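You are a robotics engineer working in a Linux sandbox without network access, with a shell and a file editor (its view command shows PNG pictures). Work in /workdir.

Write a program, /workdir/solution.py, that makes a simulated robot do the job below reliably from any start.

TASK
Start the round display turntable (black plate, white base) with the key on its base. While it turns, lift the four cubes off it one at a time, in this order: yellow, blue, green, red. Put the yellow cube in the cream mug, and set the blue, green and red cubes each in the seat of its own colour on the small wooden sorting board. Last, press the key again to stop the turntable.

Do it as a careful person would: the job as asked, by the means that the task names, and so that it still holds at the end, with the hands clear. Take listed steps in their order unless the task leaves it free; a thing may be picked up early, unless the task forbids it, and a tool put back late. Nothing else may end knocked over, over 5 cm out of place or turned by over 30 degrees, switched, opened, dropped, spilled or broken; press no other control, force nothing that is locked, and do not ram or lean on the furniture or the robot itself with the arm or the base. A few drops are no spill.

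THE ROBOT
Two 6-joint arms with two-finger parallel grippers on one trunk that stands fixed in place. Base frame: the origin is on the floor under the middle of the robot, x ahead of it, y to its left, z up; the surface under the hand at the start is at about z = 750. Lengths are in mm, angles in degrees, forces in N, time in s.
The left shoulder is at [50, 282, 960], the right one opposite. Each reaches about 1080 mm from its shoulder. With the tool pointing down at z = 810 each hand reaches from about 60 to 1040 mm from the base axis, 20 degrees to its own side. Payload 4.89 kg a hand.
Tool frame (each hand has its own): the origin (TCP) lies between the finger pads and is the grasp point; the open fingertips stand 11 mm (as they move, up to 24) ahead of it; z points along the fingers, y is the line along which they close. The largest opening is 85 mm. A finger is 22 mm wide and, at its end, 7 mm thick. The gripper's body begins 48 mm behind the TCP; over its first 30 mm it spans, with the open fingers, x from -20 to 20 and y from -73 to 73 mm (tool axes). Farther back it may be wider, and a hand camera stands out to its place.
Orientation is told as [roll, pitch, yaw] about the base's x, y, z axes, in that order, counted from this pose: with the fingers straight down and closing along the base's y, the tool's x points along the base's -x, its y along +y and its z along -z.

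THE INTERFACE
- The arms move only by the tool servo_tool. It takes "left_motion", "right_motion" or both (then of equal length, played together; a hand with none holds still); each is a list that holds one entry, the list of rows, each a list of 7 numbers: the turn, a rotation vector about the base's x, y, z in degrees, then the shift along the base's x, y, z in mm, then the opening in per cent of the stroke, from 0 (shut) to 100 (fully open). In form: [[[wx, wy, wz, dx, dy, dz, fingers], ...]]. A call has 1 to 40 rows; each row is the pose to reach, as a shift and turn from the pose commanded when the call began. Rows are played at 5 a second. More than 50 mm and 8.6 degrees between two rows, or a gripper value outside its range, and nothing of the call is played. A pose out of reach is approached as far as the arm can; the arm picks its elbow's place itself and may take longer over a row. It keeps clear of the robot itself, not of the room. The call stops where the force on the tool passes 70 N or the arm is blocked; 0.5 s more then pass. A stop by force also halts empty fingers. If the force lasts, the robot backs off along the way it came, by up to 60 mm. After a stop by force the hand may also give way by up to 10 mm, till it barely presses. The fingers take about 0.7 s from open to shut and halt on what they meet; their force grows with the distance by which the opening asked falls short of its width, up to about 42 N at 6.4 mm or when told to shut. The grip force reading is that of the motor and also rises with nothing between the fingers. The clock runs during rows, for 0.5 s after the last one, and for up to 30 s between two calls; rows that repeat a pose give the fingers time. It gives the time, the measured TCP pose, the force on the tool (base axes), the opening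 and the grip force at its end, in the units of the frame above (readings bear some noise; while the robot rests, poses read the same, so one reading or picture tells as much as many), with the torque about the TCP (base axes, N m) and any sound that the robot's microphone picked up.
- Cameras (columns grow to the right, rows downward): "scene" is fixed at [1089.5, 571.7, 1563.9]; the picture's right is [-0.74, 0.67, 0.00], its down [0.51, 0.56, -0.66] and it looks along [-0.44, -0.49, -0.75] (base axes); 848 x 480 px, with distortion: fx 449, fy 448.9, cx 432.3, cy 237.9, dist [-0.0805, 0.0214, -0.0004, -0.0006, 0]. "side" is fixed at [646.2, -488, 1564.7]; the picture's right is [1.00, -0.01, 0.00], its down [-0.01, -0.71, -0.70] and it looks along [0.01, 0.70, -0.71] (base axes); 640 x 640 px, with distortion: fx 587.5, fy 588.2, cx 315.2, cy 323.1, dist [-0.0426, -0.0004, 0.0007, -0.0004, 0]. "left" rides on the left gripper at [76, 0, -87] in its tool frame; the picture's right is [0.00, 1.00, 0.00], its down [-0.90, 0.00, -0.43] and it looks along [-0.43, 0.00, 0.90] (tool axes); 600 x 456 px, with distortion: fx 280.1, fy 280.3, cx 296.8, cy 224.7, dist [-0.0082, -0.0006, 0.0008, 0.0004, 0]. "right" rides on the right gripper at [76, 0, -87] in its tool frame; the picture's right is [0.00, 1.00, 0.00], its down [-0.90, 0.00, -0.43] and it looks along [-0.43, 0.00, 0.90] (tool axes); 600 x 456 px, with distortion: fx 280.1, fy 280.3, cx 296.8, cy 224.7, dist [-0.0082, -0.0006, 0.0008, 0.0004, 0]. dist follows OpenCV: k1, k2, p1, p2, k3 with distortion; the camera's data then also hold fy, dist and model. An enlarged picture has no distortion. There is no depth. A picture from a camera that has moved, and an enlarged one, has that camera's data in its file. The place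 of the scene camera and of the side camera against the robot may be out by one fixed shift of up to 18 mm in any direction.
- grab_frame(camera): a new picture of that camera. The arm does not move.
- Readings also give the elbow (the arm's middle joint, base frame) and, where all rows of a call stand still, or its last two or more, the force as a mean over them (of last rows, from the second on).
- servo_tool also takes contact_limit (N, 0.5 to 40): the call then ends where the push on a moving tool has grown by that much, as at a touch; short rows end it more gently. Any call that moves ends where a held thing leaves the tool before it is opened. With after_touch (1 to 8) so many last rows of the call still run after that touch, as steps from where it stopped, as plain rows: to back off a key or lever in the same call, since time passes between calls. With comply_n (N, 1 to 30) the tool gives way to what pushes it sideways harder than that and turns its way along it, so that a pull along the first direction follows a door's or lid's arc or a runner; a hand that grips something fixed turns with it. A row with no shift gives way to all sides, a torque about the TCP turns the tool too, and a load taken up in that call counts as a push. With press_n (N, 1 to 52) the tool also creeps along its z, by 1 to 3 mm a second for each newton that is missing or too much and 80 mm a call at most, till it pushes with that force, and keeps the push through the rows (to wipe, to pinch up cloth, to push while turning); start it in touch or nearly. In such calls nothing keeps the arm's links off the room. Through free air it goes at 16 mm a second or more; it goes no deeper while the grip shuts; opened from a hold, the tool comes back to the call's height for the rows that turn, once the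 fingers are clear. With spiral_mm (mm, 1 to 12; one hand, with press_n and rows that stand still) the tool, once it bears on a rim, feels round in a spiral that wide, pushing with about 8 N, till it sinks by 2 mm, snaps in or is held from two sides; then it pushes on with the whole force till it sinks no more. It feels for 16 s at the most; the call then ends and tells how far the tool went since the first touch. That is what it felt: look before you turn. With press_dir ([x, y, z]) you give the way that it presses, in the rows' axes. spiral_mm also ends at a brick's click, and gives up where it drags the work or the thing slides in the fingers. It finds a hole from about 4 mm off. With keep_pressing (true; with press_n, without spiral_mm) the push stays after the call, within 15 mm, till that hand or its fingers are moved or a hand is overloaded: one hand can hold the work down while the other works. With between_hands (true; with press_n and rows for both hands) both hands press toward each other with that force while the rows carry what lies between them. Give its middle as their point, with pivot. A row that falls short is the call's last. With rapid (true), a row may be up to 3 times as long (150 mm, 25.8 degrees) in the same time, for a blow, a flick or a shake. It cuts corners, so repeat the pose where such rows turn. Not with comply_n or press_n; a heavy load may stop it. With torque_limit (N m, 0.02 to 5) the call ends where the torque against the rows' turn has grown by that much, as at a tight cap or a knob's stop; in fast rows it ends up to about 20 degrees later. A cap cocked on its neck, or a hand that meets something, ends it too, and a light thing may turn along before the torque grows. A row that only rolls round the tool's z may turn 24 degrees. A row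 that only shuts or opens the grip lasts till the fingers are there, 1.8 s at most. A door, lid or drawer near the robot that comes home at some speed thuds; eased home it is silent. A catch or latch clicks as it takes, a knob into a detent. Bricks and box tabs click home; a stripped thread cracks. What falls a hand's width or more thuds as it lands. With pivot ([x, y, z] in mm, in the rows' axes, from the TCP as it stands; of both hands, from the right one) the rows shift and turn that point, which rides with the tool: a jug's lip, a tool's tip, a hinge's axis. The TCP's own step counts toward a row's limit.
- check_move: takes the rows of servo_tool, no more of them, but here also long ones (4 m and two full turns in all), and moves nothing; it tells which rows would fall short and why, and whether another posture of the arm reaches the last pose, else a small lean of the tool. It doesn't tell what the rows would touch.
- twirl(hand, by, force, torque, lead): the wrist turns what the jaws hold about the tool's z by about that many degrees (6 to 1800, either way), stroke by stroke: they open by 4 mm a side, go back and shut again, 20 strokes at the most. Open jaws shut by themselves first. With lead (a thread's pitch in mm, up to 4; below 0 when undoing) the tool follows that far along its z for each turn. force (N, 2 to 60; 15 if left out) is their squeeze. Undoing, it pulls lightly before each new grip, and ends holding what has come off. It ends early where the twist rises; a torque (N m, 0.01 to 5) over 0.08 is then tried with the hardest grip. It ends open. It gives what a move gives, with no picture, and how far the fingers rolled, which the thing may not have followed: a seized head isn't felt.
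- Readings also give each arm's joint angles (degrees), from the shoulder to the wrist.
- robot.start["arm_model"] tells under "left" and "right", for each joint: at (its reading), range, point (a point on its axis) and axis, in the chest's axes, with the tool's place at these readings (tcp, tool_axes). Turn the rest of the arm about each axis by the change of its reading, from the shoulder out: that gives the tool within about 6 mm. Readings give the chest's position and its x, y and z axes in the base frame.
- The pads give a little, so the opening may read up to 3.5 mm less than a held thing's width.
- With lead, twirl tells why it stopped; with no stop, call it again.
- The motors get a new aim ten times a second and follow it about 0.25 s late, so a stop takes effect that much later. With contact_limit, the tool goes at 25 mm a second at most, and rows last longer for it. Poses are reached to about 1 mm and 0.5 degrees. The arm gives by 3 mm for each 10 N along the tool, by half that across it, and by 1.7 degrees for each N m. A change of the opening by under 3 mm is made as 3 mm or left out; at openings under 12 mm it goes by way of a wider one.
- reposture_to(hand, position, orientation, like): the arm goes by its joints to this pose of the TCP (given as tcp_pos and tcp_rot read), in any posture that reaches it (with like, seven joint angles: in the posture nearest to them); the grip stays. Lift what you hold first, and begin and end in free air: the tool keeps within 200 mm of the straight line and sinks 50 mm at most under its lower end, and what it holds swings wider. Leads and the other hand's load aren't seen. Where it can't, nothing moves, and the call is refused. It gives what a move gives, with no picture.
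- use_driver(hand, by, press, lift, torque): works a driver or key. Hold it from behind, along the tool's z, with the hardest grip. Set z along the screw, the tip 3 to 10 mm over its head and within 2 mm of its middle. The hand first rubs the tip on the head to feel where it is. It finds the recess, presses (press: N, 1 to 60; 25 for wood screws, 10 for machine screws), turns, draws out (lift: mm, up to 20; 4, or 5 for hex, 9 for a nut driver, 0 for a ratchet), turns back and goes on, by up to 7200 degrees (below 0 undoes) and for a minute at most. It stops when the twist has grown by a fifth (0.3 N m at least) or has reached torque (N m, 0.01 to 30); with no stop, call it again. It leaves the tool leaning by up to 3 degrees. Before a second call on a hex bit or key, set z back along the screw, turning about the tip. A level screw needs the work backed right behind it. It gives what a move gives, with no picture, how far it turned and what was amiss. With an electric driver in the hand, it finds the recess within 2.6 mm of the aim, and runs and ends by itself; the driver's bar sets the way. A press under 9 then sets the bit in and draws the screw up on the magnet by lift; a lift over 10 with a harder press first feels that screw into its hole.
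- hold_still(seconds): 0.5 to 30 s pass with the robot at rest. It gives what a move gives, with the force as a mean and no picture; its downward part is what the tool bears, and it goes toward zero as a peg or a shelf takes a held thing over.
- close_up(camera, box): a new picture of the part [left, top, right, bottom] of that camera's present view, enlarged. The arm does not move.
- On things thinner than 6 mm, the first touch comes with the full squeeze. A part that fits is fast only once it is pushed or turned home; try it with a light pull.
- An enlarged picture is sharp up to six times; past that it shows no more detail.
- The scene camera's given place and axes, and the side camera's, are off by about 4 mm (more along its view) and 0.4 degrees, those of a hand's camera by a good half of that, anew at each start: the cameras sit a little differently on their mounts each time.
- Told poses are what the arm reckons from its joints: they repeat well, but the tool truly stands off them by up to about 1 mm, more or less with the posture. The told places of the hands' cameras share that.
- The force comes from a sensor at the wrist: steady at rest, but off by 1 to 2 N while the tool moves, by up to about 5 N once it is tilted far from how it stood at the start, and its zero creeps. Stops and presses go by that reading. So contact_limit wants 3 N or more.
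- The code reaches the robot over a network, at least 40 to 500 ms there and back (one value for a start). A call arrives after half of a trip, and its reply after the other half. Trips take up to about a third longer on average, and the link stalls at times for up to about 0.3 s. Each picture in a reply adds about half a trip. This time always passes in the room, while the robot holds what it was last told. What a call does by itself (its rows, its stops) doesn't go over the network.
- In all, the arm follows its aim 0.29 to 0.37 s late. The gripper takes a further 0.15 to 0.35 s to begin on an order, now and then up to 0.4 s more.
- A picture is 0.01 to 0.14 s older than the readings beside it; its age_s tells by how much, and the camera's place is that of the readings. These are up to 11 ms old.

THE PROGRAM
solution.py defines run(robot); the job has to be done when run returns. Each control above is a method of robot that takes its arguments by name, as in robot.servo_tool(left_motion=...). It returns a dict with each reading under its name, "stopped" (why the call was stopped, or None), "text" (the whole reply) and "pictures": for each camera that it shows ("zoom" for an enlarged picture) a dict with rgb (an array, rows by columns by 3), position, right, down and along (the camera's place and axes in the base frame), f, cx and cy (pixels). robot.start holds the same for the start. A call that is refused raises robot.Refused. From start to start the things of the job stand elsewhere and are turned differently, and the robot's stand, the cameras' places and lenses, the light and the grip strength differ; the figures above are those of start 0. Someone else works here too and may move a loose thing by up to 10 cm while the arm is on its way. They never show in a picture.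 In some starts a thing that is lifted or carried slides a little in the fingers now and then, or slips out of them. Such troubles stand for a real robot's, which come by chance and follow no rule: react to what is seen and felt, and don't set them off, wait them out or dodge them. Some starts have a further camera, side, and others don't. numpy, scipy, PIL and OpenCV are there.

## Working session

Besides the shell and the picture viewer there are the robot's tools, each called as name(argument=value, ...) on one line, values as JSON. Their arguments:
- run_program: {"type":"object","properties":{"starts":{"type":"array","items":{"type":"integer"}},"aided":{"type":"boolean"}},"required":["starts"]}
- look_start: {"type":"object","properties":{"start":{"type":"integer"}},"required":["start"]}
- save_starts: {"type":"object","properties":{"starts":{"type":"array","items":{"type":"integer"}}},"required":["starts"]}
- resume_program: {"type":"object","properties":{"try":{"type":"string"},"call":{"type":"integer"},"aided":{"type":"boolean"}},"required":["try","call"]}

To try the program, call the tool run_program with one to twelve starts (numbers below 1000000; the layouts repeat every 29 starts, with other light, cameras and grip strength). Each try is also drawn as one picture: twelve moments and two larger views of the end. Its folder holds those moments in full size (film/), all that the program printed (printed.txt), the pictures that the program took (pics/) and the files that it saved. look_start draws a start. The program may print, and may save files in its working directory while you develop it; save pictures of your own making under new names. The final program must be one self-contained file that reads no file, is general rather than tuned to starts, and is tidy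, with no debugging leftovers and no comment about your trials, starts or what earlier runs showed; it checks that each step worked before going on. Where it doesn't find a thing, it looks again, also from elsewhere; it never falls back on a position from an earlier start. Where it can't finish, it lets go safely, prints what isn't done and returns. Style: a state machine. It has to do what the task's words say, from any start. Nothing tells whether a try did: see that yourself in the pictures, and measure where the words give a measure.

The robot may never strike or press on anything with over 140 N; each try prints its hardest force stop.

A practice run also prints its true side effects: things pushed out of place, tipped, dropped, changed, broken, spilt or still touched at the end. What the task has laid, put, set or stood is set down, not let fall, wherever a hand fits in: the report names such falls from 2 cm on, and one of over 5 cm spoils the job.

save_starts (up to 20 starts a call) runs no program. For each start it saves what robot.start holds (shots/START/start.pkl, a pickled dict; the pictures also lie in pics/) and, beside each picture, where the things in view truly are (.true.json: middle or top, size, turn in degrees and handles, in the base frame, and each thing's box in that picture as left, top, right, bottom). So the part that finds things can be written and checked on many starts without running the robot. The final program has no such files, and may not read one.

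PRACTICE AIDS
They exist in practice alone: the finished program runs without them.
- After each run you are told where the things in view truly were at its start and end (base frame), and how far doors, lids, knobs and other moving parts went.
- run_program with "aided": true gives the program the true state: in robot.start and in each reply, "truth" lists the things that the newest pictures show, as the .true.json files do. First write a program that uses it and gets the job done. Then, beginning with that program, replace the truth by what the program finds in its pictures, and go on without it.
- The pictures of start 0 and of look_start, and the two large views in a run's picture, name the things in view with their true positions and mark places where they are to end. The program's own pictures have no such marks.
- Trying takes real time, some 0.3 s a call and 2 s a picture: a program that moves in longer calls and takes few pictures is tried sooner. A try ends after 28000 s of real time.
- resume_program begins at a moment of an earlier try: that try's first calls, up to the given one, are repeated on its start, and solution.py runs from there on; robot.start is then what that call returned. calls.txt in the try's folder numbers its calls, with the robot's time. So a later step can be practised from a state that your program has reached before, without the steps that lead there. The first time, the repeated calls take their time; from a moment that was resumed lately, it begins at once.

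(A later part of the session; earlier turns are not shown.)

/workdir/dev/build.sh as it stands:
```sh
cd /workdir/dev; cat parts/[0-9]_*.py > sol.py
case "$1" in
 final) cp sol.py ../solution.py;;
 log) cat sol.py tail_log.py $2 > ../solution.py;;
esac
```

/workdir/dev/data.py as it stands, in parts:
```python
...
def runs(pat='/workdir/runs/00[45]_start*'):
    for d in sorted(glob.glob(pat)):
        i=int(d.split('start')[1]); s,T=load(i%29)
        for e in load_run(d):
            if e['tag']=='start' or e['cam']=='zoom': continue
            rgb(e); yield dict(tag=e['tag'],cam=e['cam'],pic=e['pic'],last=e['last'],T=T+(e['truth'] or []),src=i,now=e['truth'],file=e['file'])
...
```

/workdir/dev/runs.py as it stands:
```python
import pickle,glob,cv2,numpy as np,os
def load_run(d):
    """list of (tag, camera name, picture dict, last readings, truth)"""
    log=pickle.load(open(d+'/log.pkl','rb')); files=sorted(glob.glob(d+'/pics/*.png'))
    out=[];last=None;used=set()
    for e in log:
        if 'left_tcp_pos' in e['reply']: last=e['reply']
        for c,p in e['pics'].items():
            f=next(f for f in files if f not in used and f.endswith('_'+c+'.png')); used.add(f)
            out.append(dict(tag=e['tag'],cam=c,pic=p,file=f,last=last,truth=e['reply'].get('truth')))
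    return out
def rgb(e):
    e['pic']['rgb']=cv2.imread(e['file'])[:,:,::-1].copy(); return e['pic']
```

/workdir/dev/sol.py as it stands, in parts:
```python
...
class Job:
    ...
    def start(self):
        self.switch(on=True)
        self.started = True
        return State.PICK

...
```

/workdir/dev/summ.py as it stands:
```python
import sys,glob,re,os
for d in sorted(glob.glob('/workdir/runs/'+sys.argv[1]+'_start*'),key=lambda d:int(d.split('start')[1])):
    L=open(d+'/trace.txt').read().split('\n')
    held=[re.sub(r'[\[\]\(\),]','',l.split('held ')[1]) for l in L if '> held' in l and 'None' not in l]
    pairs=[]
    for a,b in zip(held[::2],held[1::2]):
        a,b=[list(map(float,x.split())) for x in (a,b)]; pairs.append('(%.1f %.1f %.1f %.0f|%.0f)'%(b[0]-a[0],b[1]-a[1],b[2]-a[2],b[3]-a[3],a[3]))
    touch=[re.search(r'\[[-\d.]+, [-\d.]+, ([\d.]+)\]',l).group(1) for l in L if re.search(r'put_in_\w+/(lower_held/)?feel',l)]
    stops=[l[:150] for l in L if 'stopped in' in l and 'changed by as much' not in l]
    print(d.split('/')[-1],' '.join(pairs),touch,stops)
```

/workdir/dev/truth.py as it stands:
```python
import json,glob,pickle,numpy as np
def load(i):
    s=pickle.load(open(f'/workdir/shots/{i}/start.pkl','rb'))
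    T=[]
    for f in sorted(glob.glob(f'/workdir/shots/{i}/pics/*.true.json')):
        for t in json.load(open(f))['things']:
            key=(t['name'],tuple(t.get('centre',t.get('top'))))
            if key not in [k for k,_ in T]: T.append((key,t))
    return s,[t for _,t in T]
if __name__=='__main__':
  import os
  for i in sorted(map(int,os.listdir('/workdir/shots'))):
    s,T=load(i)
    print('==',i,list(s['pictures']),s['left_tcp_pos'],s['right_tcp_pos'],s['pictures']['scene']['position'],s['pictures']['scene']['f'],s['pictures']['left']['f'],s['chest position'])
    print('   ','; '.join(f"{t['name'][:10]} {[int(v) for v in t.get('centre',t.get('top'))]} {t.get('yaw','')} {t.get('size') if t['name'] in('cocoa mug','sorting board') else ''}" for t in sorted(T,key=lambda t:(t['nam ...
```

run_program(starts=[653259,267953,777920,376051,833920,724085,988330,882488,775939,683804,967227,555887])

```text
start 653259: the program ran to its end; ended at 241 s after 105 calls; force stops 0; side effects: none; picture: runs/020_start653259/film.png
truly, at the start (base frame, mm): turntable key middle [805.0, 163.0, 772.0], slid to -0.0 (shut 0.0, open 2.0); cube middle [873.0, 95.0, 892.0], turned -135.0 degrees; cocoa mug top [1083.0, 202.0, 757.0], turned 102.0 degrees; cube middle [873.0, 95.0, 862.0], turned -135.0 degrees; blue seat of the sorting board top [650.0, -86.0, 756.0], turned -135.0 degrees; cube middle [873.0, 95.0, 832.0], turned -135.0 degrees; green seat of the sorting board top [689.0, -47.0, 756.0], turned -135.0 degrees; cube middle [873.0, 95.0, 802.0], turned -135.0 degrees; red seat of the sorting board top [728.0, -8.0, 756.0], turned -135.0 degrees; sorting board middle [689.0, -47.0, 758.0], turned -135.0 degrees
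truly, at the end (base frame, mm): turntable key middle [805.0, 163.0, 772.0], slid to -0.0 (shut 0.0, open 2.0); cube middle [1072.0, 201.0, 772.0], turned -104.0 degrees; cocoa mug top [1083.0, 202.0, 757.0], turned 102.0 degrees; cube middle [650.0, -85.0, 771.0], turned 135.0 degrees; blue seat of the sorting board top [650.0, -86.0, 756.0], turned -135.0 degrees; cube middle [689.0, -46.0, 771.0], turned -45.0 degrees; green seat of the sorting board top [689.0, -47.0, 756.0], turned -135.0 degrees; cube middle [727.0, -8.0, 771.0], turned 134.0 degrees; red seat of the sorting board top [728.0, -8.0, 756.0], turned -135.0 degrees; turntable plate middle [873.0, 95.0, 784.0], turned to 4534.7 degrees (shut 0.0, open 360.0); display turntable middle [861.0, 106.0, 765.0], turned -135.0 degrees; mug middle [1080.0, 220.0, 797.0], turned 102.0 degrees; sorting board middle [689.0, -47.0, 758.0], turned -135.0 degrees
truly, parts that move: turntable key slides from 0 (shut) to 2 (open) mm: -0 at the start, -0 to -0 on the way, -0 at the end; turntable plate turns from 0 (shut) to 360 (open) degrees: -0 at the start, -0 to 4534.7 on the way, 4534.7 at the end; read key slides from 0 (shut) to 2 (open) mm: -0 at the start, -0 to -0 on the way, -0 at the end
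The yellow cube is in the mug.
The blue cube is in the blue seat.
The green cube is in the green seat.
The red cube is in the red seat.
The job is done.

start 267953: the program ran to its end; ended at 235 s after 106 calls; force stops 0; side effects: none; picture: runs/020_start267953/film.png
truly, at the start (base frame, mm): turntable key middle [791.0, -83.0, 772.0], slid to -0.0 (shut 0.0, open 2.0); cube middle [858.0, -151.0, 892.0], turned -135.0 degrees; cocoa mug top [1006.0, 135.0, 757.0], turned 40.0 degrees; cube middle [858.0, -151.0, 862.0], turned -135.0 degrees; blue seat of the sorting board top [636.0, -332.0, 756.0], turned -135.0 degrees; cube middle [858.0, -151.0, 832.0], turned -135.0 degrees; green seat of the sorting board top [675.0, -293.0, 756.0], turned -135.0 degrees; cube middle [858.0, -151.0, 802.0], turned -135.0 degrees; red seat of the sorting board top [714.0, -254.0, 756.0], turned -135.0 degrees; barrel plug middle [730.0, -401.0, 755.0], turned 63.0 degrees; sorting board middle [675.0, -293.0, 758.0], turned -135.0 degrees; ferrite bead middle [785.0, -423.0, 756.0], turned 65.0 degrees; bauble middle [974.0, -483.0, 1032.0], turned -105.0 degrees
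truly, at the end (base frame, mm): turntable key middle [791.0, -83.0, 772.0], slid to -0.0 (shut 0.0, open 2.0); cube middle [1009.0, 132.0, 772.0], turned 167.0 degrees; cocoa mug top [1006.0, 135.0, 757.0], turned 40.0 degrees; cube middle [636.0, -332.0, 771.0], turned 134.0 degrees; blue seat of the sorting board top [636.0, -332.0, 756.0], turned -135.0 degrees; cube middle [674.0, -293.0, 771.0], turned -136.0 degrees; green seat of the sorting board top [675.0, -293.0, 756.0], turned -135.0 degrees; cube middle [713.0, -254.0, 771.0], turned -135.0 degrees; red seat of the sorting board top [714.0, -254.0, 756.0], turned -135.0 degrees
truly, parts that move: turntable key slides from 0 (shut) to 2 (open) mm: -0 at the start, -0 to -0 on the way, -0 at the end; turntable plate turns from 0 (shut) to 360 (open) degrees: 0 at the start, 0 to 4406.5 on the way, 4406.5 at the end; read key slides from 0 (shut) to 2 (open) mm: -0 at the start, -0 to -0 on the way, -0 at the end
The yellow cube is in the mug.
The blue cube is in the blue seat.
The green cube is in the green seat.
The red cube is in the red seat.
The job is done.

start 777920: the program ran to its end; ended at 255 s after 106 calls; force stops 0; side effects: none; picture: runs/020_start777920/film.png
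truly, at the start (base frame, mm): turntable key middle [735.0, 43.0, 772.0], slid to -0.0 (shut 0.0, open 2.0); cube middle [803.0, -25.0, 892.0], turned -135.0 degrees; cocoa mug top [990.0, 119.0, 757.0], turned -103.0 degrees; cube middle [803.0, -25.0, 862.0], turned -135.0 degrees; blue seat of the sorting board top [580.0, -205.0, 756.0], turned -135.0 degrees; cube middle [803.0, -25.0, 832.0], turned -135.0 degrees; green seat of the sorting board top [619.0, -166.0, 756.0], turned -135.0 degrees; cube middle [803.0, -25.0, 802.0], turned -135.0 degrees; red seat of the sorting board top [658.0, -127.0, 756.0], turned -135.0 degrees; barrel plug middle [730.0, -331.0, 755.0], turned 63.0 degrees; sorting board middle [619.0, -166.0, 758.0], turned -135.0 degrees; bauble middle [974.0, -412.0, 1032.0], turned -105.0 degrees; ferrite bead middle [785.0, -353.0, 756.0], turned 65.0 degrees
truly, at the end (base frame, mm): turntable key middle [735.0, 43.0, 772.0], slid to -0.0 (shut 0.0, open 2.0); cube middle [998.0, 112.0, 772.0], turned 166.0 degrees; cocoa mug top [990.0, 119.0, 757.0], turned -103.0 degrees; cube middle [580.0, -205.0, 771.0], turned 45.0 degrees; blue seat of the sorting board top [580.0, -205.0, 756.0], turned -135.0 degrees; cube middle [619.0, -166.0, 771.0], turned -135.0 degrees; green seat of the sorting board top [619.0, -166.0, 756.0], turned -135.0 degrees; cube middle [657.0, -128.0, 771.0], turned 45.0 degrees; red seat of the sorting board top [658.0, -127.0, 756.0], turned -135.0 degrees
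truly, parts that move: turntable key slides from 0 (shut) to 2 (open) mm: -0 at the start, -0 to -0 on the way, -0 at the end; turntable plate turns from 0 (shut) to 360 (open) degrees: -0 at the start, -0 to 4789.1 on the way, 4789.1 at the end; read key slides from 0 (shut) to 2 (open) mm: -0 at the start, -0 to -0 on the way, -0 at the end
The yellow cube is in the mug.
The blue cube is in the blue seat.
The green cube is in the green seat.
The red cube is in the red seat.
The job is done.

start 376051: the program ran to its end; ended at 225 s after 105 calls; force stops 0; side effects: none; picture: runs/020_start376051/film.png
truly, at the start (base frame, mm): turntable key middle [624.0, -88.0, 772.0], slid to -0.0 (shut 0.0, open 2.0); cube middle [692.0, -156.0, 892.0], turned -135.0 degrees; cocoa mug top [942.0, -144.0, 757.0], turned -141.0 degrees; cube middle [692.0, -156.0, 862.0], turned -135.0 degrees; blue seat of the sorting board top [470.0, -336.0, 756.0], turned -135.0 degrees; cube middle [692.0, -156.0, 832.0], turned -135.0 degrees; green seat of the sorting board top [508.0, -298.0, 756.0], turned -135.0 degrees; cube middle [692.0, -156.0, 802.0], turned -135.0 degrees; red seat of the sorting board top [547.0, -259.0, 756.0], turned -135.0 degrees; sorting board middle [508.0, -298.0, 758.0], turned -135.0 degrees; turntable plate middle [692.0, -156.0, 784.0], turned to 0.0 degrees (shut 0.0, open 360.0); display turntable middle [681.0, -145.0, 765.0], turned -135.0 degrees; barrel plug middle [800.0, -401.0, 755.0], turned 63.0 degrees
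truly, at the end (base frame, mm): turntable key middle [624.0, -88.0, 772.0], slid to -0.0 (shut 0.0, open 2.0); cube middle [946.0, -143.0, 772.0], turned -162.0 degrees; cocoa mug top [942.0, -144.0, 757.0], turned -141.0 degrees; cube middle [469.0, -337.0, 771.0], turned 134.0 degrees; blue seat of the sorting board top [470.0, -336.0, 756.0], turned -135.0 degrees; cube middle [508.0, -298.0, 771.0], turned -135.0 degrees; green seat of the sorting board top [508.0, -298.0, 756.0], turned -135.0 degrees; cube middle [547.0, -259.0, 771.0], turned -46.0 degrees; red seat of the sorting board top [547.0, -259.0, 756.0], turned -135.0 degrees
truly, parts that move: turntable key slides from 0 (shut) to 2 (open) mm: -0 at the start, -0 to -0 on the way, -0 at the end; turntable plate turns from 0 (shut) to 360 (open) degrees: 0 at the start, 0 to 4175.7 on the way, 4175.7 at the end; read key slides from 0 (shut) to 2 (open) mm: -0 at the start, -0 to -0 on the way, -0 at the end
The yellow cube is in the mug.
The blue cube is in the blue seat.
The green cube is in the green seat.
The red cube is in the red seat.
The job is done.

start 833920: the program ran to its end; ended at 231 s after 105 calls; force stops 0; side effects: none; picture: runs/020_start833920/film.png
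truly, at the start (base frame, mm): turntable key middle [747.0, 105.0, 772.0], slid to -0.0 (shut 0.0, open 2.0); cube middle [815.0, 37.0, 892.0], turned -135.0 degrees; cocoa mug top [1027.0, 210.0, 757.0], turned -82.0 degrees; cube middle [815.0, 37.0, 862.0], turned -135.0 degrees; blue seat of the sorting board top [592.0, -143.0, 756.0], turned -135.0 degrees; cube middle [815.0, 37.0, 832.0], turned -135.0 degrees; green seat of the sorting board top [631.0, -105.0, 756.0], turned -135.0 degrees; cube middle [815.0, 37.0, 802.0], turned -135.0 degrees; red seat of the sorting board top [670.0, -66.0, 756.0], turned -135.0 degrees; sorting board middle [631.0, -105.0, 758.0], turned -135.0 degrees; barrel plug middle [765.0, -366.0, 755.0], turned 63.0 degrees; ferrite bead middle [820.0, -388.0, 756.0], turned 65.0 degrees; turntable plate middle [815.0, 37.0, 784.0], turned to 0.0 degrees (shut 0.0, open 360.0); display turntable middle [803.0, 48.0, 765.0], turned -135.0 degrees; bauble middle [1009.0, -448.0, 1032.0], turned -105.0 degrees
truly, at the end (base frame, mm): turntable key middle [747.0, 105.0, 772.0], slid to -0.0 (shut 0.0, open 2.0); cube middle [1035.0, 208.0, 772.0], turned -100.0 degrees; cocoa mug top [1027.0, 210.0, 757.0], turned -82.0 degrees; cube middle [591.0, -144.0, 771.0], turned 135.0 degrees; blue seat of the sorting board top [592.0, -143.0, 756.0], turned -135.0 degrees; cube middle [630.0, -105.0, 771.0], turned -136.0 degrees; green seat of the sorting board top [631.0, -105.0, 756.0], turned -135.0 degrees; cube middle [669.0, -66.0, 771.0], turned -45.0 degrees; red seat of the sorting board top [670.0, -66.0, 756.0], turned -135.0 degrees
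truly, parts that move: turntable key slides from 0 (shut) to 2 (open) mm: -0 at the start, -0 to -0 on the way, -0 at the end; turntable plate turns from 0 (shut) to 360 (open) degrees: 0 at the start, 0 to 4258.7 on the way, 4258.7 at the end; read key slides from 0 (shut) to 2 (open) mm: -0 at the start, -0 to -0 on the way, -0 at the end
The yellow cube is in the mug.
The blue cube is in the blue seat.
The green cube is in the green seat.
The red cube is in the red seat.
The job is done.

start 724085: the program ran to its end; ended at 238 s after 105 calls; force stops 0; side effects: none; picture: runs/020_start724085/film.png
truly, at the start (base frame, mm): turntable key middle [675.0, 103.0, 772.0], slid to -0.0 (shut 0.0, open 2.0); cube middle [742.0, 35.0, 892.0], turned -135.0 degrees; cocoa mug top [966.0, 37.0, 757.0], turned -18.0 degrees; cube middle [742.0, 35.0, 862.0], turned -135.0 degrees; blue seat of the sorting board top [520.0, -145.0, 756.0], turned -135.0 degrees; cube middle [742.0, 35.0, 832.0], turned -135.0 degrees; green seat of the sorting board top [559.0, -106.0, 756.0], turned -135.0 degrees; cube middle [742.0, 35.0, 802.0], turned -135.0 degrees; red seat of the sorting board top [598.0, -67.0, 756.0], turned -135.0 degrees; sorting board middle [559.0, -106.0, 758.0], turned -135.0 degrees; barrel plug middle [765.0, -295.0, 755.0], turned 63.0 degrees
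truly, at the end (base frame, mm): turntable key middle [675.0, 103.0, 772.0], slid to -0.0 (shut 0.0, open 2.0); cube middle [973.0, 34.0, 772.0], turned -110.0 degrees; cube middle [520.0, -145.0, 771.0], turned 135.0 degrees; blue seat of the sorting board top [520.0, -145.0, 756.0], turned -135.0 degrees; cube middle [558.0, -105.0, 771.0], turned -45.0 degrees; green seat of the sorting board top [559.0, -106.0, 756.0], turned -135.0 degrees; cube middle [597.0, -67.0, 771.0], turned 45.0 degrees; red seat of the sorting board top [598.0, -67.0, 756.0], turned -135.0 degrees
truly, parts that move: turntable key slides from 0 (shut) to 2 (open) mm: -0 at the start, -0 to -0 on the way, -0 at the end; turntable plate turns from 0 (shut) to 360 (open) degrees: 0 at the start, 0 to 4403.2 on the way, 4403.2 at the end; read key slides from 0 (shut) to 2 (open) mm: -0 at the start, -0 to -0 on the way, -0 at the end
The yellow cube is in the mug.
The blue cube is in the blue seat.
The green cube is in the green seat.
The red cube is in the red seat.
The job is done.

start 988330: the program ran to its end; ended at 212 s after 105 calls; force stops 0; side effects: none; picture: runs/020_start988330/film.png
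truly, at the start (base frame, mm): turntable key middle [585.0, 13.0, 772.0], slid to -0.0 (shut 0.0, open 2.0); cube middle [653.0, -54.0, 892.0], turned -135.0 degrees; cocoa mug top [931.0, 39.0, 757.0], turned -54.0 degrees; cube middle [653.0, -54.0, 862.0], turned -135.0 degrees; blue seat of the sorting board top [430.0, -235.0, 756.0], turned -135.0 degrees; cube middle [653.0, -54.0, 832.0], turned -135.0 degrees; green seat of the sorting board top [469.0, -196.0, 756.0], turned -135.0 degrees; cube middle [653.0, -54.0, 802.0], turned -135.0 degrees; red seat of the sorting board top [508.0, -157.0, 756.0], turned -135.0 degrees; turntable plate middle [653.0, -54.0, 784.0], turned to 0.0 degrees (shut 0.0, open 360.0); display turntable middle [641.0, -43.0, 765.0], turned -135.0 degrees; bauble middle [1009.0, -377.0, 1032.0], turned -105.0 degrees; barrel plug middle [765.0, -295.0, 755.0], turned 63.0 degrees; ferrite bead middle [820.0, -317.0, 756.0], turned 65.0 degrees
truly, at the end (base frame, mm): turntable key middle [585.0, 13.0, 772.0], slid to -0.0 (shut 0.0, open 2.0); cube middle [933.0, 47.0, 772.0], turned 94.0 degrees; cocoa mug top [931.0, 39.0, 757.0], turned -54.0 degrees; cube middle [430.0, -235.0, 771.0], turned -46.0 degrees; blue seat of the sorting board top [430.0, -235.0, 756.0], turned -135.0 degrees; cube middle [469.0, -196.0, 771.0], turned 45.0 degrees; green seat of the sorting board top [469.0, -196.0, 756.0], turned -135.0 degrees; cube middle [507.0, -157.0, 771.0], turned 45.0 degrees; red seat of the sorting board top [508.0, -157.0, 756.0], turned -135.0 degrees
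truly, parts that move: turntable key slides from 0 (shut) to 2 (open) mm: -0 at the start, -0 to -0 on the way, -0 at the end; turntable plate turns from 0 (shut) to 360 (open) degrees: 0 at the start, 0 to 3887.2 on the way, 3887.2 at the end; read key slides from 0 (shut) to 2 (open) mm: -0 at the start, -0 to -0 on the way, -0 at the end
The yellow cube is in the mug.
The blue cube is in the blue seat.
The green cube is in the green seat.
The red cube is in the red seat.
The job is done.

start 882488: the program ran to its end; ended at 225 s after 105 calls; force stops 0; side effects: none; picture: runs/020_start882488/film.png
truly, at the start (base frame, mm): turntable key middle [433.0, 550.0, 772.0], slid to -0.0 (shut 0.0, open 2.0); cube middle [529.0, 550.0, 892.0], turned -90.0 degrees; cube middle [529.0, 550.0, 862.0], turned -90.0 degrees; blue seat of the sorting board top [499.0, 265.0, 756.0], turned -90.0 degrees; cube middle [529.0, 550.0, 832.0], turned -90.0 degrees; green seat of the sorting board top [499.0, 320.0, 756.0], turned -90.0 degrees; cube middle [529.0, 550.0, 802.0], turned -90.0 degrees; red seat of the sorting board top [499.0, 375.0, 756.0], turned -90.0 degrees; turntable plate middle [529.0, 550.0, 784.0], turned to 0.0 degrees (shut 0.0, open 360.0); display turntable middle [513.0, 550.0, 765.0], turned -90.0 degrees; sorting board middle [499.0, 320.0, 758.0], turned -90.0 degrees; mug middle [730.0, 796.0, 797.0], turned 82.0 degrees
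truly, at the end (base frame, mm): turntable key middle [433.0, 550.0, 772.0], slid to -0.0 (shut 0.0, open 2.0); cube middle [727.0, 776.0, 772.0], turned -59.0 degrees; cube middle [499.0, 265.0, 771.0], turned -180.0 degrees; blue seat of the sorting board top [499.0, 265.0, 756.0], turned -90.0 degrees; cube middle [498.0, 320.0, 771.0], turned -90.0 degrees; green seat of the sorting board top [499.0, 320.0, 756.0], turned -90.0 degrees; cube middle [499.0, 375.0, 771.0], turned 0.0 degrees; red seat of the sorting board top [499.0, 375.0, 756.0], turned -90.0 degrees; turntable plate middle [529.0, 550.0, 784.0], turned to 4225.6 degrees (shut 0.0, open 360.0); display turntable middle [513.0, 550.0, 765.0], turned -90.0 degrees
truly, parts that move: turntable key slides from 0 (shut) to 2 (open) mm: -0 at the start, -0 to -0 on the way, -0 at the end; turntable plate turns from 0 (shut) to 360 (open) degrees: 0 at the start, 0 to 4225.6 on the way, 4225.6 at the end; read key slides from 0 (shut) to 2 (open) mm: -0 at the start, -0 to -0 on the way, -0 at the end
The yellow cube is in the mug.
The blue cube is in the blue seat.
The green cube is in the green seat.
The red cube is in the red seat.
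The job is done.

start 775939: the program ran to its end; ended at 237 s after 106 calls; force stops 0; side effects: none; picture: runs/020_start775939/film.png
truly, at the start (base frame, mm): turntable key middle [561.0, -81.0, 772.0], slid to -0.0 (shut 0.0, open 2.0); cube middle [629.0, -148.0, 892.0], turned -135.0 degrees; cocoa mug top [925.0, 129.0, 757.0], turned 43.0 degrees; cube middle [629.0, -148.0, 862.0], turned -135.0 degrees; blue seat of the sorting board top [407.0, -329.0, 756.0], turned -135.0 degrees; cube middle [629.0, -148.0, 832.0], turned -135.0 degrees; green seat of the sorting board top [446.0, -290.0, 756.0], turned -135.0 degrees; cube middle [629.0, -148.0, 802.0], turned -135.0 degrees; red seat of the sorting board top [484.0, -251.0, 756.0], turned -135.0 degrees; sorting board middle [446.0, -290.0, 758.0], turned -135.0 degrees; turntable plate middle [629.0, -148.0, 784.0], turned to 0.0 degrees (shut 0.0, open 360.0); barrel plug middle [730.0, -401.0, 755.0], turned 63.0 degrees; display turntable middle [618.0, -137.0, 765.0], turned -135.0 degrees; ferrite bead middle [785.0, -423.0, 756.0], turned 65.0 degrees
truly, at the end (base frame, mm): turntable key middle [561.0, -81.0, 772.0], slid to -0.0 (shut 0.0, open 2.0); cube middle [925.0, 128.0, 772.0], turned 77.0 degrees; cube middle [406.0, -329.0, 771.0], turned -45.0 degrees; blue seat of the sorting board top [407.0, -329.0, 756.0], turned -135.0 degrees; cube middle [445.0, -289.0, 771.0], turned 45.0 degrees; green seat of the sorting board top [446.0, -290.0, 756.0], turned -135.0 degrees; cube middle [484.0, -250.0, 771.0], turned 134.0 degrees; red seat of the sorting board top [484.0, -251.0, 756.0], turned -135.0 degrees
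truly, parts that move: turntable key slides from 0 (shut) to 2 (open) mm: -0 at the start, -0 to -0 on the way, -0 at the end; turntable plate turns from 0 (shut) to 360 (open) degrees: 0 at the start, 0 to 4431.5 on the way, 4431.5 at the end; read key slides from 0 (shut) to 2 (open) mm: -0 at the start, -0 to -0 on the way, -0 at the end
The yellow cube is in the mug.
The blue cube is in the blue seat.
The green cube is in the green seat.
The red cube is in the red seat.
The job is done.

start 683804: the program ran to its end; ended at 228 s after 105 calls; force stops 0; side effects: none; picture: runs/020_start683804/film.png
truly, at the start (base frame, mm): turntable key middle [675.0, 103.0, 772.0], slid to -0.0 (shut 0.0, open 2.0); cube middle [742.0, 35.0, 892.0], turned -135.0 degrees; cube middle [742.0, 35.0, 862.0], turned -135.0 degrees; blue seat of the sorting board top [520.0, -145.0, 756.0], turned -135.0 degrees; cube middle [742.0, 35.0, 832.0], turned -135.0 degrees; green seat of the sorting board top [559.0, -106.0, 756.0], turned -135.0 degrees; cube middle [742.0, 35.0, 802.0], turned -135.0 degrees; red seat of the sorting board top [598.0, -67.0, 756.0], turned -135.0 degrees; sorting board middle [559.0, -106.0, 758.0], turned -135.0 degrees; barrel plug middle [765.0, -295.0, 755.0], turned 63.0 degrees
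truly, at the end (base frame, mm): turntable key middle [675.0, 103.0, 772.0], slid to -0.0 (shut 0.0, open 2.0); cube middle [969.0, 34.0, 772.0], turned -118.0 degrees; cube middle [520.0, -145.0, 771.0], turned 46.0 degrees; blue seat of the sorting board top [520.0, -145.0, 756.0], turned -135.0 degrees; cube middle [558.0, -106.0, 771.0], turned 135.0 degrees; green seat of the sorting board top [559.0, -106.0, 756.0], turned -135.0 degrees; cube middle [597.0, -67.0, 771.0], turned -135.0 degrees; red seat of the sorting board top [598.0, -67.0, 756.0], turned -135.0 degrees
truly, parts that move: turntable key slides from 0 (shut) to 2 (open) mm: -0 at the start, -0 to -0 on the way, -0 at the end; turntable plate turns from 0 (shut) to 360 (open) degrees: 0 at the start, 0 to 4174.7 on the way, 4174.7 at the end; read key slides from 0 (shut) to 2 (open) mm: -0 at the start, -0 to -0 on the way, -0 at the end
The yellow cube is in the mug.
The blue cube is in the blue seat.
The green cube is in the green seat.
The red cube is in the red seat.
The job is done.

start 967227: the program ran to its end; ended at 204 s after 105 calls; force stops 0; side effects: none; picture: runs/020_start967227/film.png
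truly, at the start (base frame, mm): turntable key middle [580.0, 9.0, 772.0], slid to -0.0 (shut 0.0, open 2.0); cube middle [648.0, -59.0, 892.0], turned -135.0 degrees; cocoa mug top [841.0, 15.0, 757.0], turned -126.0 degrees; cube middle [648.0, -59.0, 862.0], turned -135.0 degrees; blue seat of the sorting board top [425.0, -240.0, 756.0], turned -135.0 degrees; cube middle [648.0, -59.0, 832.0], turned -135.0 degrees; green seat of the sorting board top [464.0, -201.0, 756.0], turned -135.0 degrees; cube middle [648.0, -59.0, 802.0], turned -135.0 degrees; red seat of the sorting board top [503.0, -162.0, 756.0], turned -135.0 degrees; turntable plate middle [648.0, -59.0, 784.0], turned to 0.0 degrees (shut 0.0, open 360.0); display turntable middle [636.0, -48.0, 765.0], turned -135.0 degrees; sorting board middle [464.0, -201.0, 758.0], turned -135.0 degrees; mug middle [830.0, 1.0, 797.0], turned -126.0 degrees
truly, at the end (base frame, mm): turntable key middle [580.0, 9.0, 772.0], slid to -0.0 (shut 0.0, open 2.0); cube middle [845.0, 11.0, 772.0], turned 120.0 degrees; cocoa mug top [841.0, 15.0, 757.0], turned -126.0 degrees; cube middle [425.0, -240.0, 771.0], turned -45.0 degrees; blue seat of the sorting board top [425.0, -240.0, 756.0], turned -135.0 degrees; cube middle [464.0, -201.0, 771.0], turned -45.0 degrees; green seat of the sorting board top [464.0, -201.0, 756.0], turned -135.0 degrees; cube middle [503.0, -163.0, 771.0], turned -45.0 degrees; red seat of the sorting board top [503.0, -162.0, 756.0], turned -135.0 degrees
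truly, parts that move: turntable key slides from 0 (shut) to 2 (open) mm: -0 at the start, -0 to -0 on the way, -0 at the end; turntable plate turns from 0 (shut) to 360 (open) degrees: 0 at the start, 0 to 3771.1 on the way, 3771.1 at the end; read key slides from 0 (shut) to 2 (open) mm: -0 at the start, -0 to -0 on the way, -0 at the end
The yellow cube is in the mug.
The blue cube is in the blue seat.
The green cube is in the green seat.
The red cube is in the red seat.
The job is done.

start 555887: the program ran to its end; ended at 247 s after 106 calls; force stops 0; side effects: none; picture: runs/020_start555887/film.png
truly, at the start (base frame, mm): turntable key middle [561.0, -81.0, 772.0], slid to -0.0 (shut 0.0, open 2.0); cube middle [629.0, -148.0, 892.0], turned -135.0 degrees; cocoa mug top [925.0, 129.0, 757.0], turned 43.0 degrees; cube middle [629.0, -148.0, 862.0], turned -135.0 degrees; blue seat of the sorting board top [407.0, -329.0, 756.0], turned -135.0 degrees; cube middle [629.0, -148.0, 832.0], turned -135.0 degrees; green seat of the sorting board top [446.0, -290.0, 756.0], turned -135.0 degrees; cube middle [629.0, -148.0, 802.0], turned -135.0 degrees; red seat of the sorting board top [484.0, -251.0, 756.0], turned -135.0 degrees; barrel plug middle [730.0, -401.0, 755.0], turned 63.0 degrees; ferrite bead middle [785.0, -423.0, 756.0], turned 65.0 degrees; bauble middle [974.0, -483.0, 1032.0], turned -105.0 degrees; sorting board middle [446.0, -290.0, 758.0], turned -135.0 degrees; turntable plate middle [629.0, -148.0, 784.0], turned to 0.0 degrees (shut 0.0, open 360.0); display turntable middle [618.0, -137.0, 765.0], turned -135.0 degrees; bauble middle [1029.0, -476.0, 1188.0], turned -112.0 degrees
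truly, at the end (base frame, mm): turntable key middle [561.0, -81.0, 772.0], slid to -0.0 (shut 0.0, open 2.0); cube middle [927.0, 124.0, 772.0], turned 74.0 degrees; cocoa mug top [925.0, 129.0, 757.0], turned 43.0 degrees; cube middle [406.0, -329.0, 771.0], turned 45.0 degrees; blue seat of the sorting board top [407.0, -329.0, 756.0], turned -135.0 degrees; cube middle [446.0, -290.0, 771.0], turned -135.0 degrees; green seat of the sorting board top [446.0, -290.0, 756.0], turned -135.0 degrees; cube middle [485.0, -251.0, 771.0], turned -45.0 degrees; red seat of the sorting board top [484.0, -251.0, 756.0], turned -135.0 degrees
truly, parts that move: turntable key slides from 0 (shut) to 2 (open) mm: -0 at the start, -0 to -0 on the way, -0 at the end; turntable plate turns from 0 (shut) to 360 (open) degrees: 0 at the start, 0 to 4636 on the way, 4636 at the end; read key slides from 0 (shut) to 2 (open) mm: -0 at the start, -0 to -0 on the way, -0 at the end
The yellow cube is in the mug.
The blue cube is in the blue seat.
The green cube is in the green seat.
The red cube is in the red seat.
The job is done.
```

```bash
cd /workdir/dev; python summ.py 020; cat t_margin.py | head -40; for d in /workdir/runs/020_*; do ls $d/pics | grep -c side; done | tr '\n' ' '
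```

```text
020_start267953 (-0.7 0.1 0.7 0|30) (-2.4 0.1 0.7 0|0) (-1.2 0.0 0.6 0|0) (-1.2 -0.1 0.1 0|0) ['835.5', '791.9', '791.4', '791.8'] []
020_start376051 (1.0 0.0 2.5 0|9) (0.1 -0.0 0.2 0|0) (-0.0 -0.0 -0.3 0|0) (-1.5 0.1 0.5 0|0) ['828.9', '791.3', '791.7', '795.2'] []
020_start555887 (-1.6 -0.0 0.0 0|9) (-0.5 0.0 -0.4 0|0) (-0.3 -0.1 0.4 0|0) (0.0 0.0 -0.1 0|0) ['829.0', '791.5', '791.9', '791.7'] []
020_start653259 (1.0 0.0 -0.2 0|42) (0.5 -0.1 -0.5 0|3) (-0.6 -0.1 2.8 0|0) (-0.3 0.1 0.9 0|0) ['840.7', '792.1', '793.6', '792.0'] []
020_start683804 (1.9 0.0 3.7 0|24) (-0.6 0.0 2.1 0|0) (-1.7 0.1 0.8 0|0) (-0.8 0.0 0.8 0|0) ['833.1', '793.8', '791.9', '791.4'] []
020_start724085 (-0.2 0.1 0.1 0|24) (-0.2 -0.1 3.0 0|0) (-1.5 -0.1 0.8 0|0) (-1.3 0.0 0.5 0|0) ['832.9', '794.3', '791.8', '791.6'] []
020_start775939 (-0.1 0.2 -0.2 0|9) (-1.1 -0.0 -0.1 0|0) (-0.5 -0.1 -0.2 0|0) (-0.3 0.2 0.1 0|0) ['829.1', '791.4', '791.2', '791.4'] []
020_start777920 (0.0 0.1 -0.4 0|24) (-0.4 -0.0 -0.5 0|0) (-1.0 0.0 -0.7 0|0) (-0.3 -0.1 2.2 0|0) ['832.7', '791.6', '791.5', '796.4'] []
020_start833920 (0.1 0.0 0.6 0|30) (-1.0 0.2 0.6 0|0) (-0.2 0.2 1.0 0|0) (-0.8 0.0 0.7 0|0) ['834.6', '791.4', '791.8', '794.2'] []
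020_start882488 (-2.1 0.1 0.4 0|0) (-0.4 0.1 0.3 0|0) (-1.1 -0.0 2.8 0|0) (-0.6 0.0 -0.6 0|0) ['827.8', '792.1', '793.9', '791.4'] []
020_start967227 (-1.3 0.0 0.6 0|6) (-1.4 0.1 -0.4 0|0) (-1.2 -0.1 2.2 0|0) (-1.2 0.1 3.3 0|0) ['828.4', '791.0', '794.2', '794.5'] []
020_start988330 (0.0 0.1 0.2 0|24) (-0.8 -0.0 -0.3 0|0) (-1.1 0.1 -0.4 0|0) (-1.0 0.1 2.8 0|0) ['831.9', '791.6', '791.3', '793.8'] []
"""margins of all detectors over logged runs"""
import sol,numpy as np,sys,collections
from data import *
A=collections.defaultdict(list)
def add(k,e,*v): A[k].append((*v,e['file'][14:]))
for e in calibrated('/workdir/runs/'+sys.argv[1]+'_start*'):
    v=e['view']; tag,_,col=e['tag'].partition(':'); T=e['T']
    plate=next(np.array(t['centre']) for t in T if t['name']=='cube')
    if (tag=='place' or tag=='search') and col in sol.SEATED:
        t=next(t for t in T if t['name'].startswith(col+' seat')); f=sol.find_seats(v,col)
        d=(f[0].position-t['top']) if f else np.full(3,99.)
        add('seat '+tag,e,f[0].score if f else 0,*(d@e['tool'][1])[:2],sol.wrap(f[0].yaw-t['yaw'],90) if f else 99)
        for s in f:
            if sol.apart(s.position,t['top'])>10: add('FALSE seat',e,s.score,*s.position)
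    if tag=='place' and col=='yellow':
        f=sol.find_mug(v); m=mugxy(T); add('mug place',e,f[0].score if f else 0,*((f[0].position[:2]-m) if f and m is not None else (0,0)))
    if tag=='check' and col=='yellow':
        f=sol.find_mug(v); add('mug check',e,f[0].score if f else 0)
    if tag=='pick':
        f=sol.find_cubes(v,col,lambda p:p[2]>787 and sol.apart(p,plate)<75); add('cube',e,f[0].score if f else 0,*((f[0].position-plate)[:2] if f else (99,99)))
        f=sol.find_turntable(v); add('plate pick',e,f[0].score if f else 0,*((f[0].position-plate)[:2] if f else (99,99)))
    if 'find_key' in tag:
        f=sol.find_turntable(v); add('plate key',e,f[0].score if f else 0)
        k=sol.find_key(v,f[0].position) if f else []; add('key',e,k[0].score if k else 0)
    if tag in("check","review") and col in sol.SEATED:
        t=next(t for t in T if t['name'].startswith(col+' seat')); ex=np.r_[np.array(t['top'])+15*sol.UP,t['yaw']]
        fitted,share=sol.fit_cube(v,ex,1.5)
        across = np.linspace(-12, 12, 9)
        top = np.stack(np.meshgrid(across, across, 15), -1)[:, :, 0] @ sol.turn(fitted[3] * sol.UP).T + fitted[:3]
        add('seated share',e,share,*(fitted-ex)[:3]); add('seated colour',e,np.nan_to_num(v.sample(np.float32(v.mask(col, 0.2)), top)).mean())
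for k,L in A.items():
    X=np.array([l[:-1] for l in L],float); L.sort()
    print(k,len(L),'score pct',np.percentile(X[:,0],[0,5,25,50]).round(2),'err mean',X[:,1:].mean(0).round(2),'sd',X[:,1:].std(0).round(2),'max',np.abs(X[:,1:]).max(0).round(1),'worst',[l[-1] for l in L[:2]])
2 2 2 2 2 2 2 2 2 2 2 2 
```

View /workdir/runs/020_start882488/film.png

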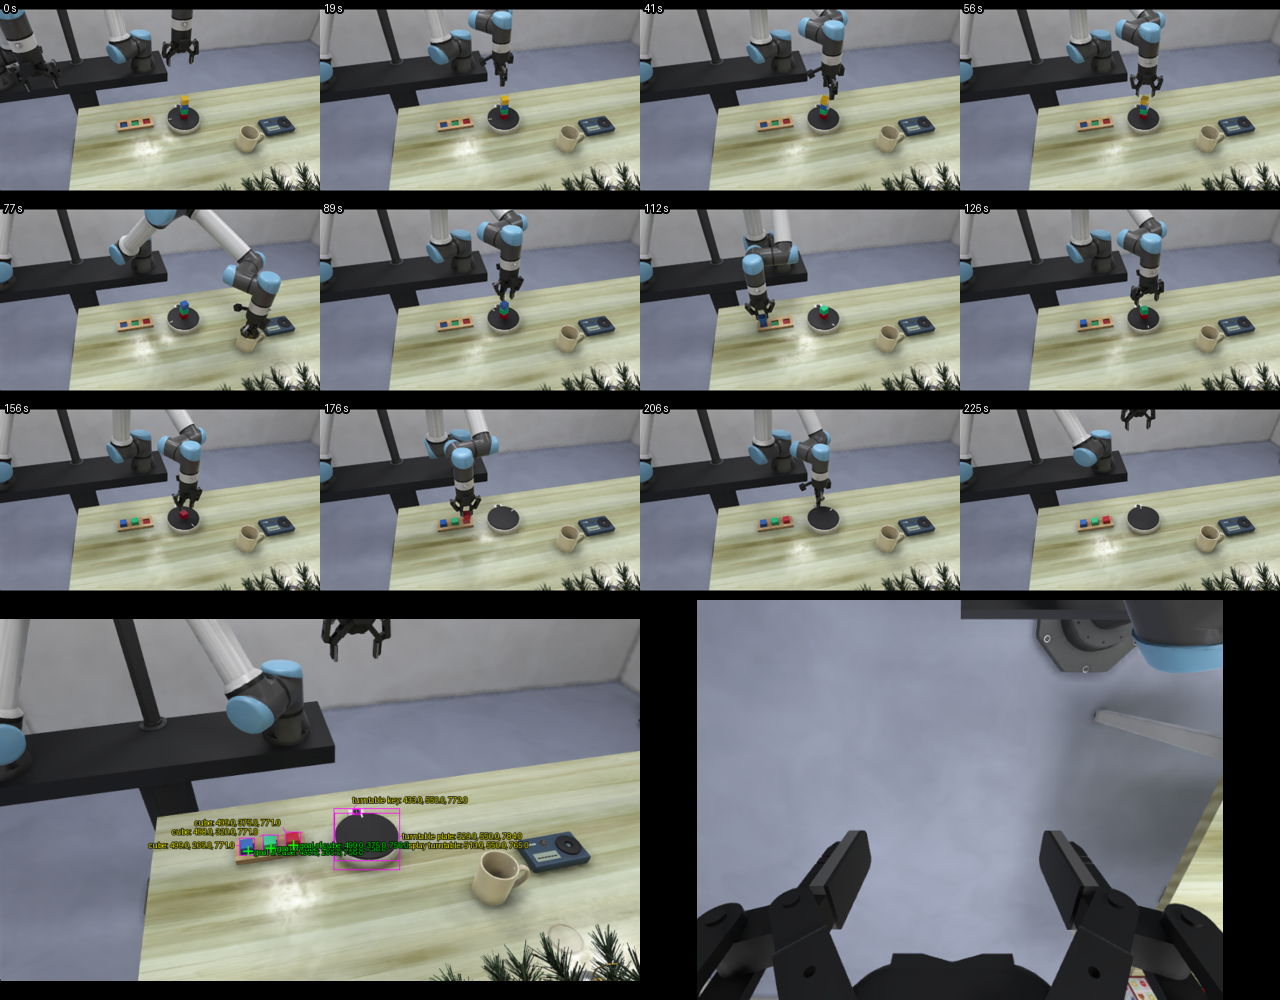

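```bash
cd /workdir/dev; for d in /workdir/runs/0*_start*; do [ -d $d/pics ] && (ls $d/pics | grep -q side || echo no side: $d); done; for d in /workdir/shots/*; do ls $d/pics | grep -q side || echo no side $d; done; ls /workdir/shots | wc -l; sed -i 's/s,T=load(i%29)/s,T=load(i%29)/' data.py; python t_margin.py 020 2>&1 | cut -c1-260; cat t_survey.py
```

```text
29
plate key 36 score pct [0.74 0.75 0.77 0.79] err mean [] sd [] max [] worst ['020_start376051/pics/007_right.png', '020_start376051/pics/115_right.png']
key 36 score pct [0.85 0.92 0.98 0.99] err mean [] sd [] max [] worst ['020_start967227/pics/004_right.png', '020_start833920/pics/004_left.png']
cube 48 score pct [0.74 0.86 0.91 0.94] err mean [-0.04 -0.09] sd [0.52 0.37] max [0.9 0.9] worst ['020_start267953/pics/029_left.png', '020_start777920/pics/029_left.png']
plate pick 48 score pct [0.82 0.88 0.96 0.97] err mean [-0.25 -0.05] sd [0.45 0.4 ] max [1.  0.9] worst ['020_start267953/pics/029_left.png', '020_start653259/pics/028_left.png']
mug place 12 score pct [0.85 0.87 0.89 0.91] err mean [-0.51 -0.07] sd [0.4  0.59] max [1.1 1. ] worst ['020_start724085/pics/036_left.png', '020_start777920/pics/037_left.png']
mug check 12 score pct [0.91 0.92 0.96 0.97] err mean [] sd [] max [] worst ['020_start882488/pics/045_left.png', '020_start967227/pics/045_right.png']
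seat place 36 score pct [0.88 0.89 0.98 1.  ] err mean [ 0.27 -0.09  0.01] sd [0.4  0.36 0.16] max [1.  0.8 0.4] worst ['020_start683804/pics/078_left.png', '020_start555887/pics/083_left.png']
seated share 72 score pct [0.55 0.66 0.78 0.82] err mean [-0.57 -0.02  0.01] sd [0.41 0.6  0.44] max [1.7 1.2 1.1] worst ['020_start683804/pics/107_left.png', '020_start653259/pics/107_left.png']
seated colour 72 score pct [1. 1. 1. 1.] err mean [] sd [] max [] worst ['020_start267953/pics/067_right.png', '020_start267953/pics/087_right.png']
import sol,numpy as np,glob,pickle
from data import *
from runs import load_run,rgb
def starts():
    for i in range(29):
        s,T=load(i); yield i,s['pictures'],T
    for d in sorted(glob.glob('/workdir/runs/0[1-9]?_start*')):
        i=int(d.split('start')[1])
        if i>=29 and os.path.exists(d+'/log.pkl'): yield i,{e['cam']:rgb(e) for e in load_run(d) if e['tag']=='start'},load(i%29)[1]
for i,P,T in starts():
    plate=next(np.array(t['centre']) for t in T if t['name']=='cube')
    out=[]
    V={c:sol.View(p) for c,p in P.items()}
    for name,f,true in [('tt',sol.find_turntable,plate),('mug',sol.find_mug,mugxy(T))]+[(c,lambda v,c=c:sol.find_seats(v,c),next(t['top'] for t in T if t['name'].startswith(c+' seat'))) for c in sol.SEATED]:
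        r=[(s.score,sol.apart(s.position,true) if true is not None else 0,c) for c,v in V.items() for s in f(v)]
        good=[x for x in r if x[1]<40]; bad=[x for x in r if x[1]>=40]
        out.append('%s %.2f/%d%s'%(name,max([x[0] for x in good],default=0),len(good),''.join(' BAD(%.2f,%d,%s)'%x for x in bad)))
    print(i,' | '.join(out))
```

```bash
cd /workdir/dev; sed -e "s/for c,p in P.items()}/for c,p in P.items() if c!='side'}/" t_survey.py > t_survey_noside.py; timeout 550 python t_survey_noside.py > /tmp/noside.txt; wc -l /tmp/noside.txt; grep -E 'BAD|0.00/0' /tmp/noside.txt
```

```text
53 /tmp/noside.txt
11 tt 0.75/1 | mug 0.96/1 | blue 1.00/4 | green 1.00/6 | red 1.00/6 BAD(0.68,710,right)
29 tt 0.79/3 | mug 0.98/2 | blue 1.00/5 BAD(0.65,398,right) | green 1.00/5 BAD(0.85,929,scene) | red 1.00/6
31 tt 0.73/3 | mug 0.98/2 | blue 1.00/2 | green 1.00/3 | red 1.00/4 BAD(0.72,616,left)
833920 tt 0.97/2 | mug 0.98/2 | blue 1.00/1 | green 1.00/5 | red 1.00/6 BAD(0.60,464,left)
```

```bash
cd /workdir/dev; cat fault_drop.py > fault_drop_noside.py; cat >> fault_drop_noside.py <<'E'

_run = run
def run(robot):
    robot.start['pictures'].pop('side', None)
    _run(robot)
E
sh build.sh log fault_drop_noside.py
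```

```text
(no output)
```

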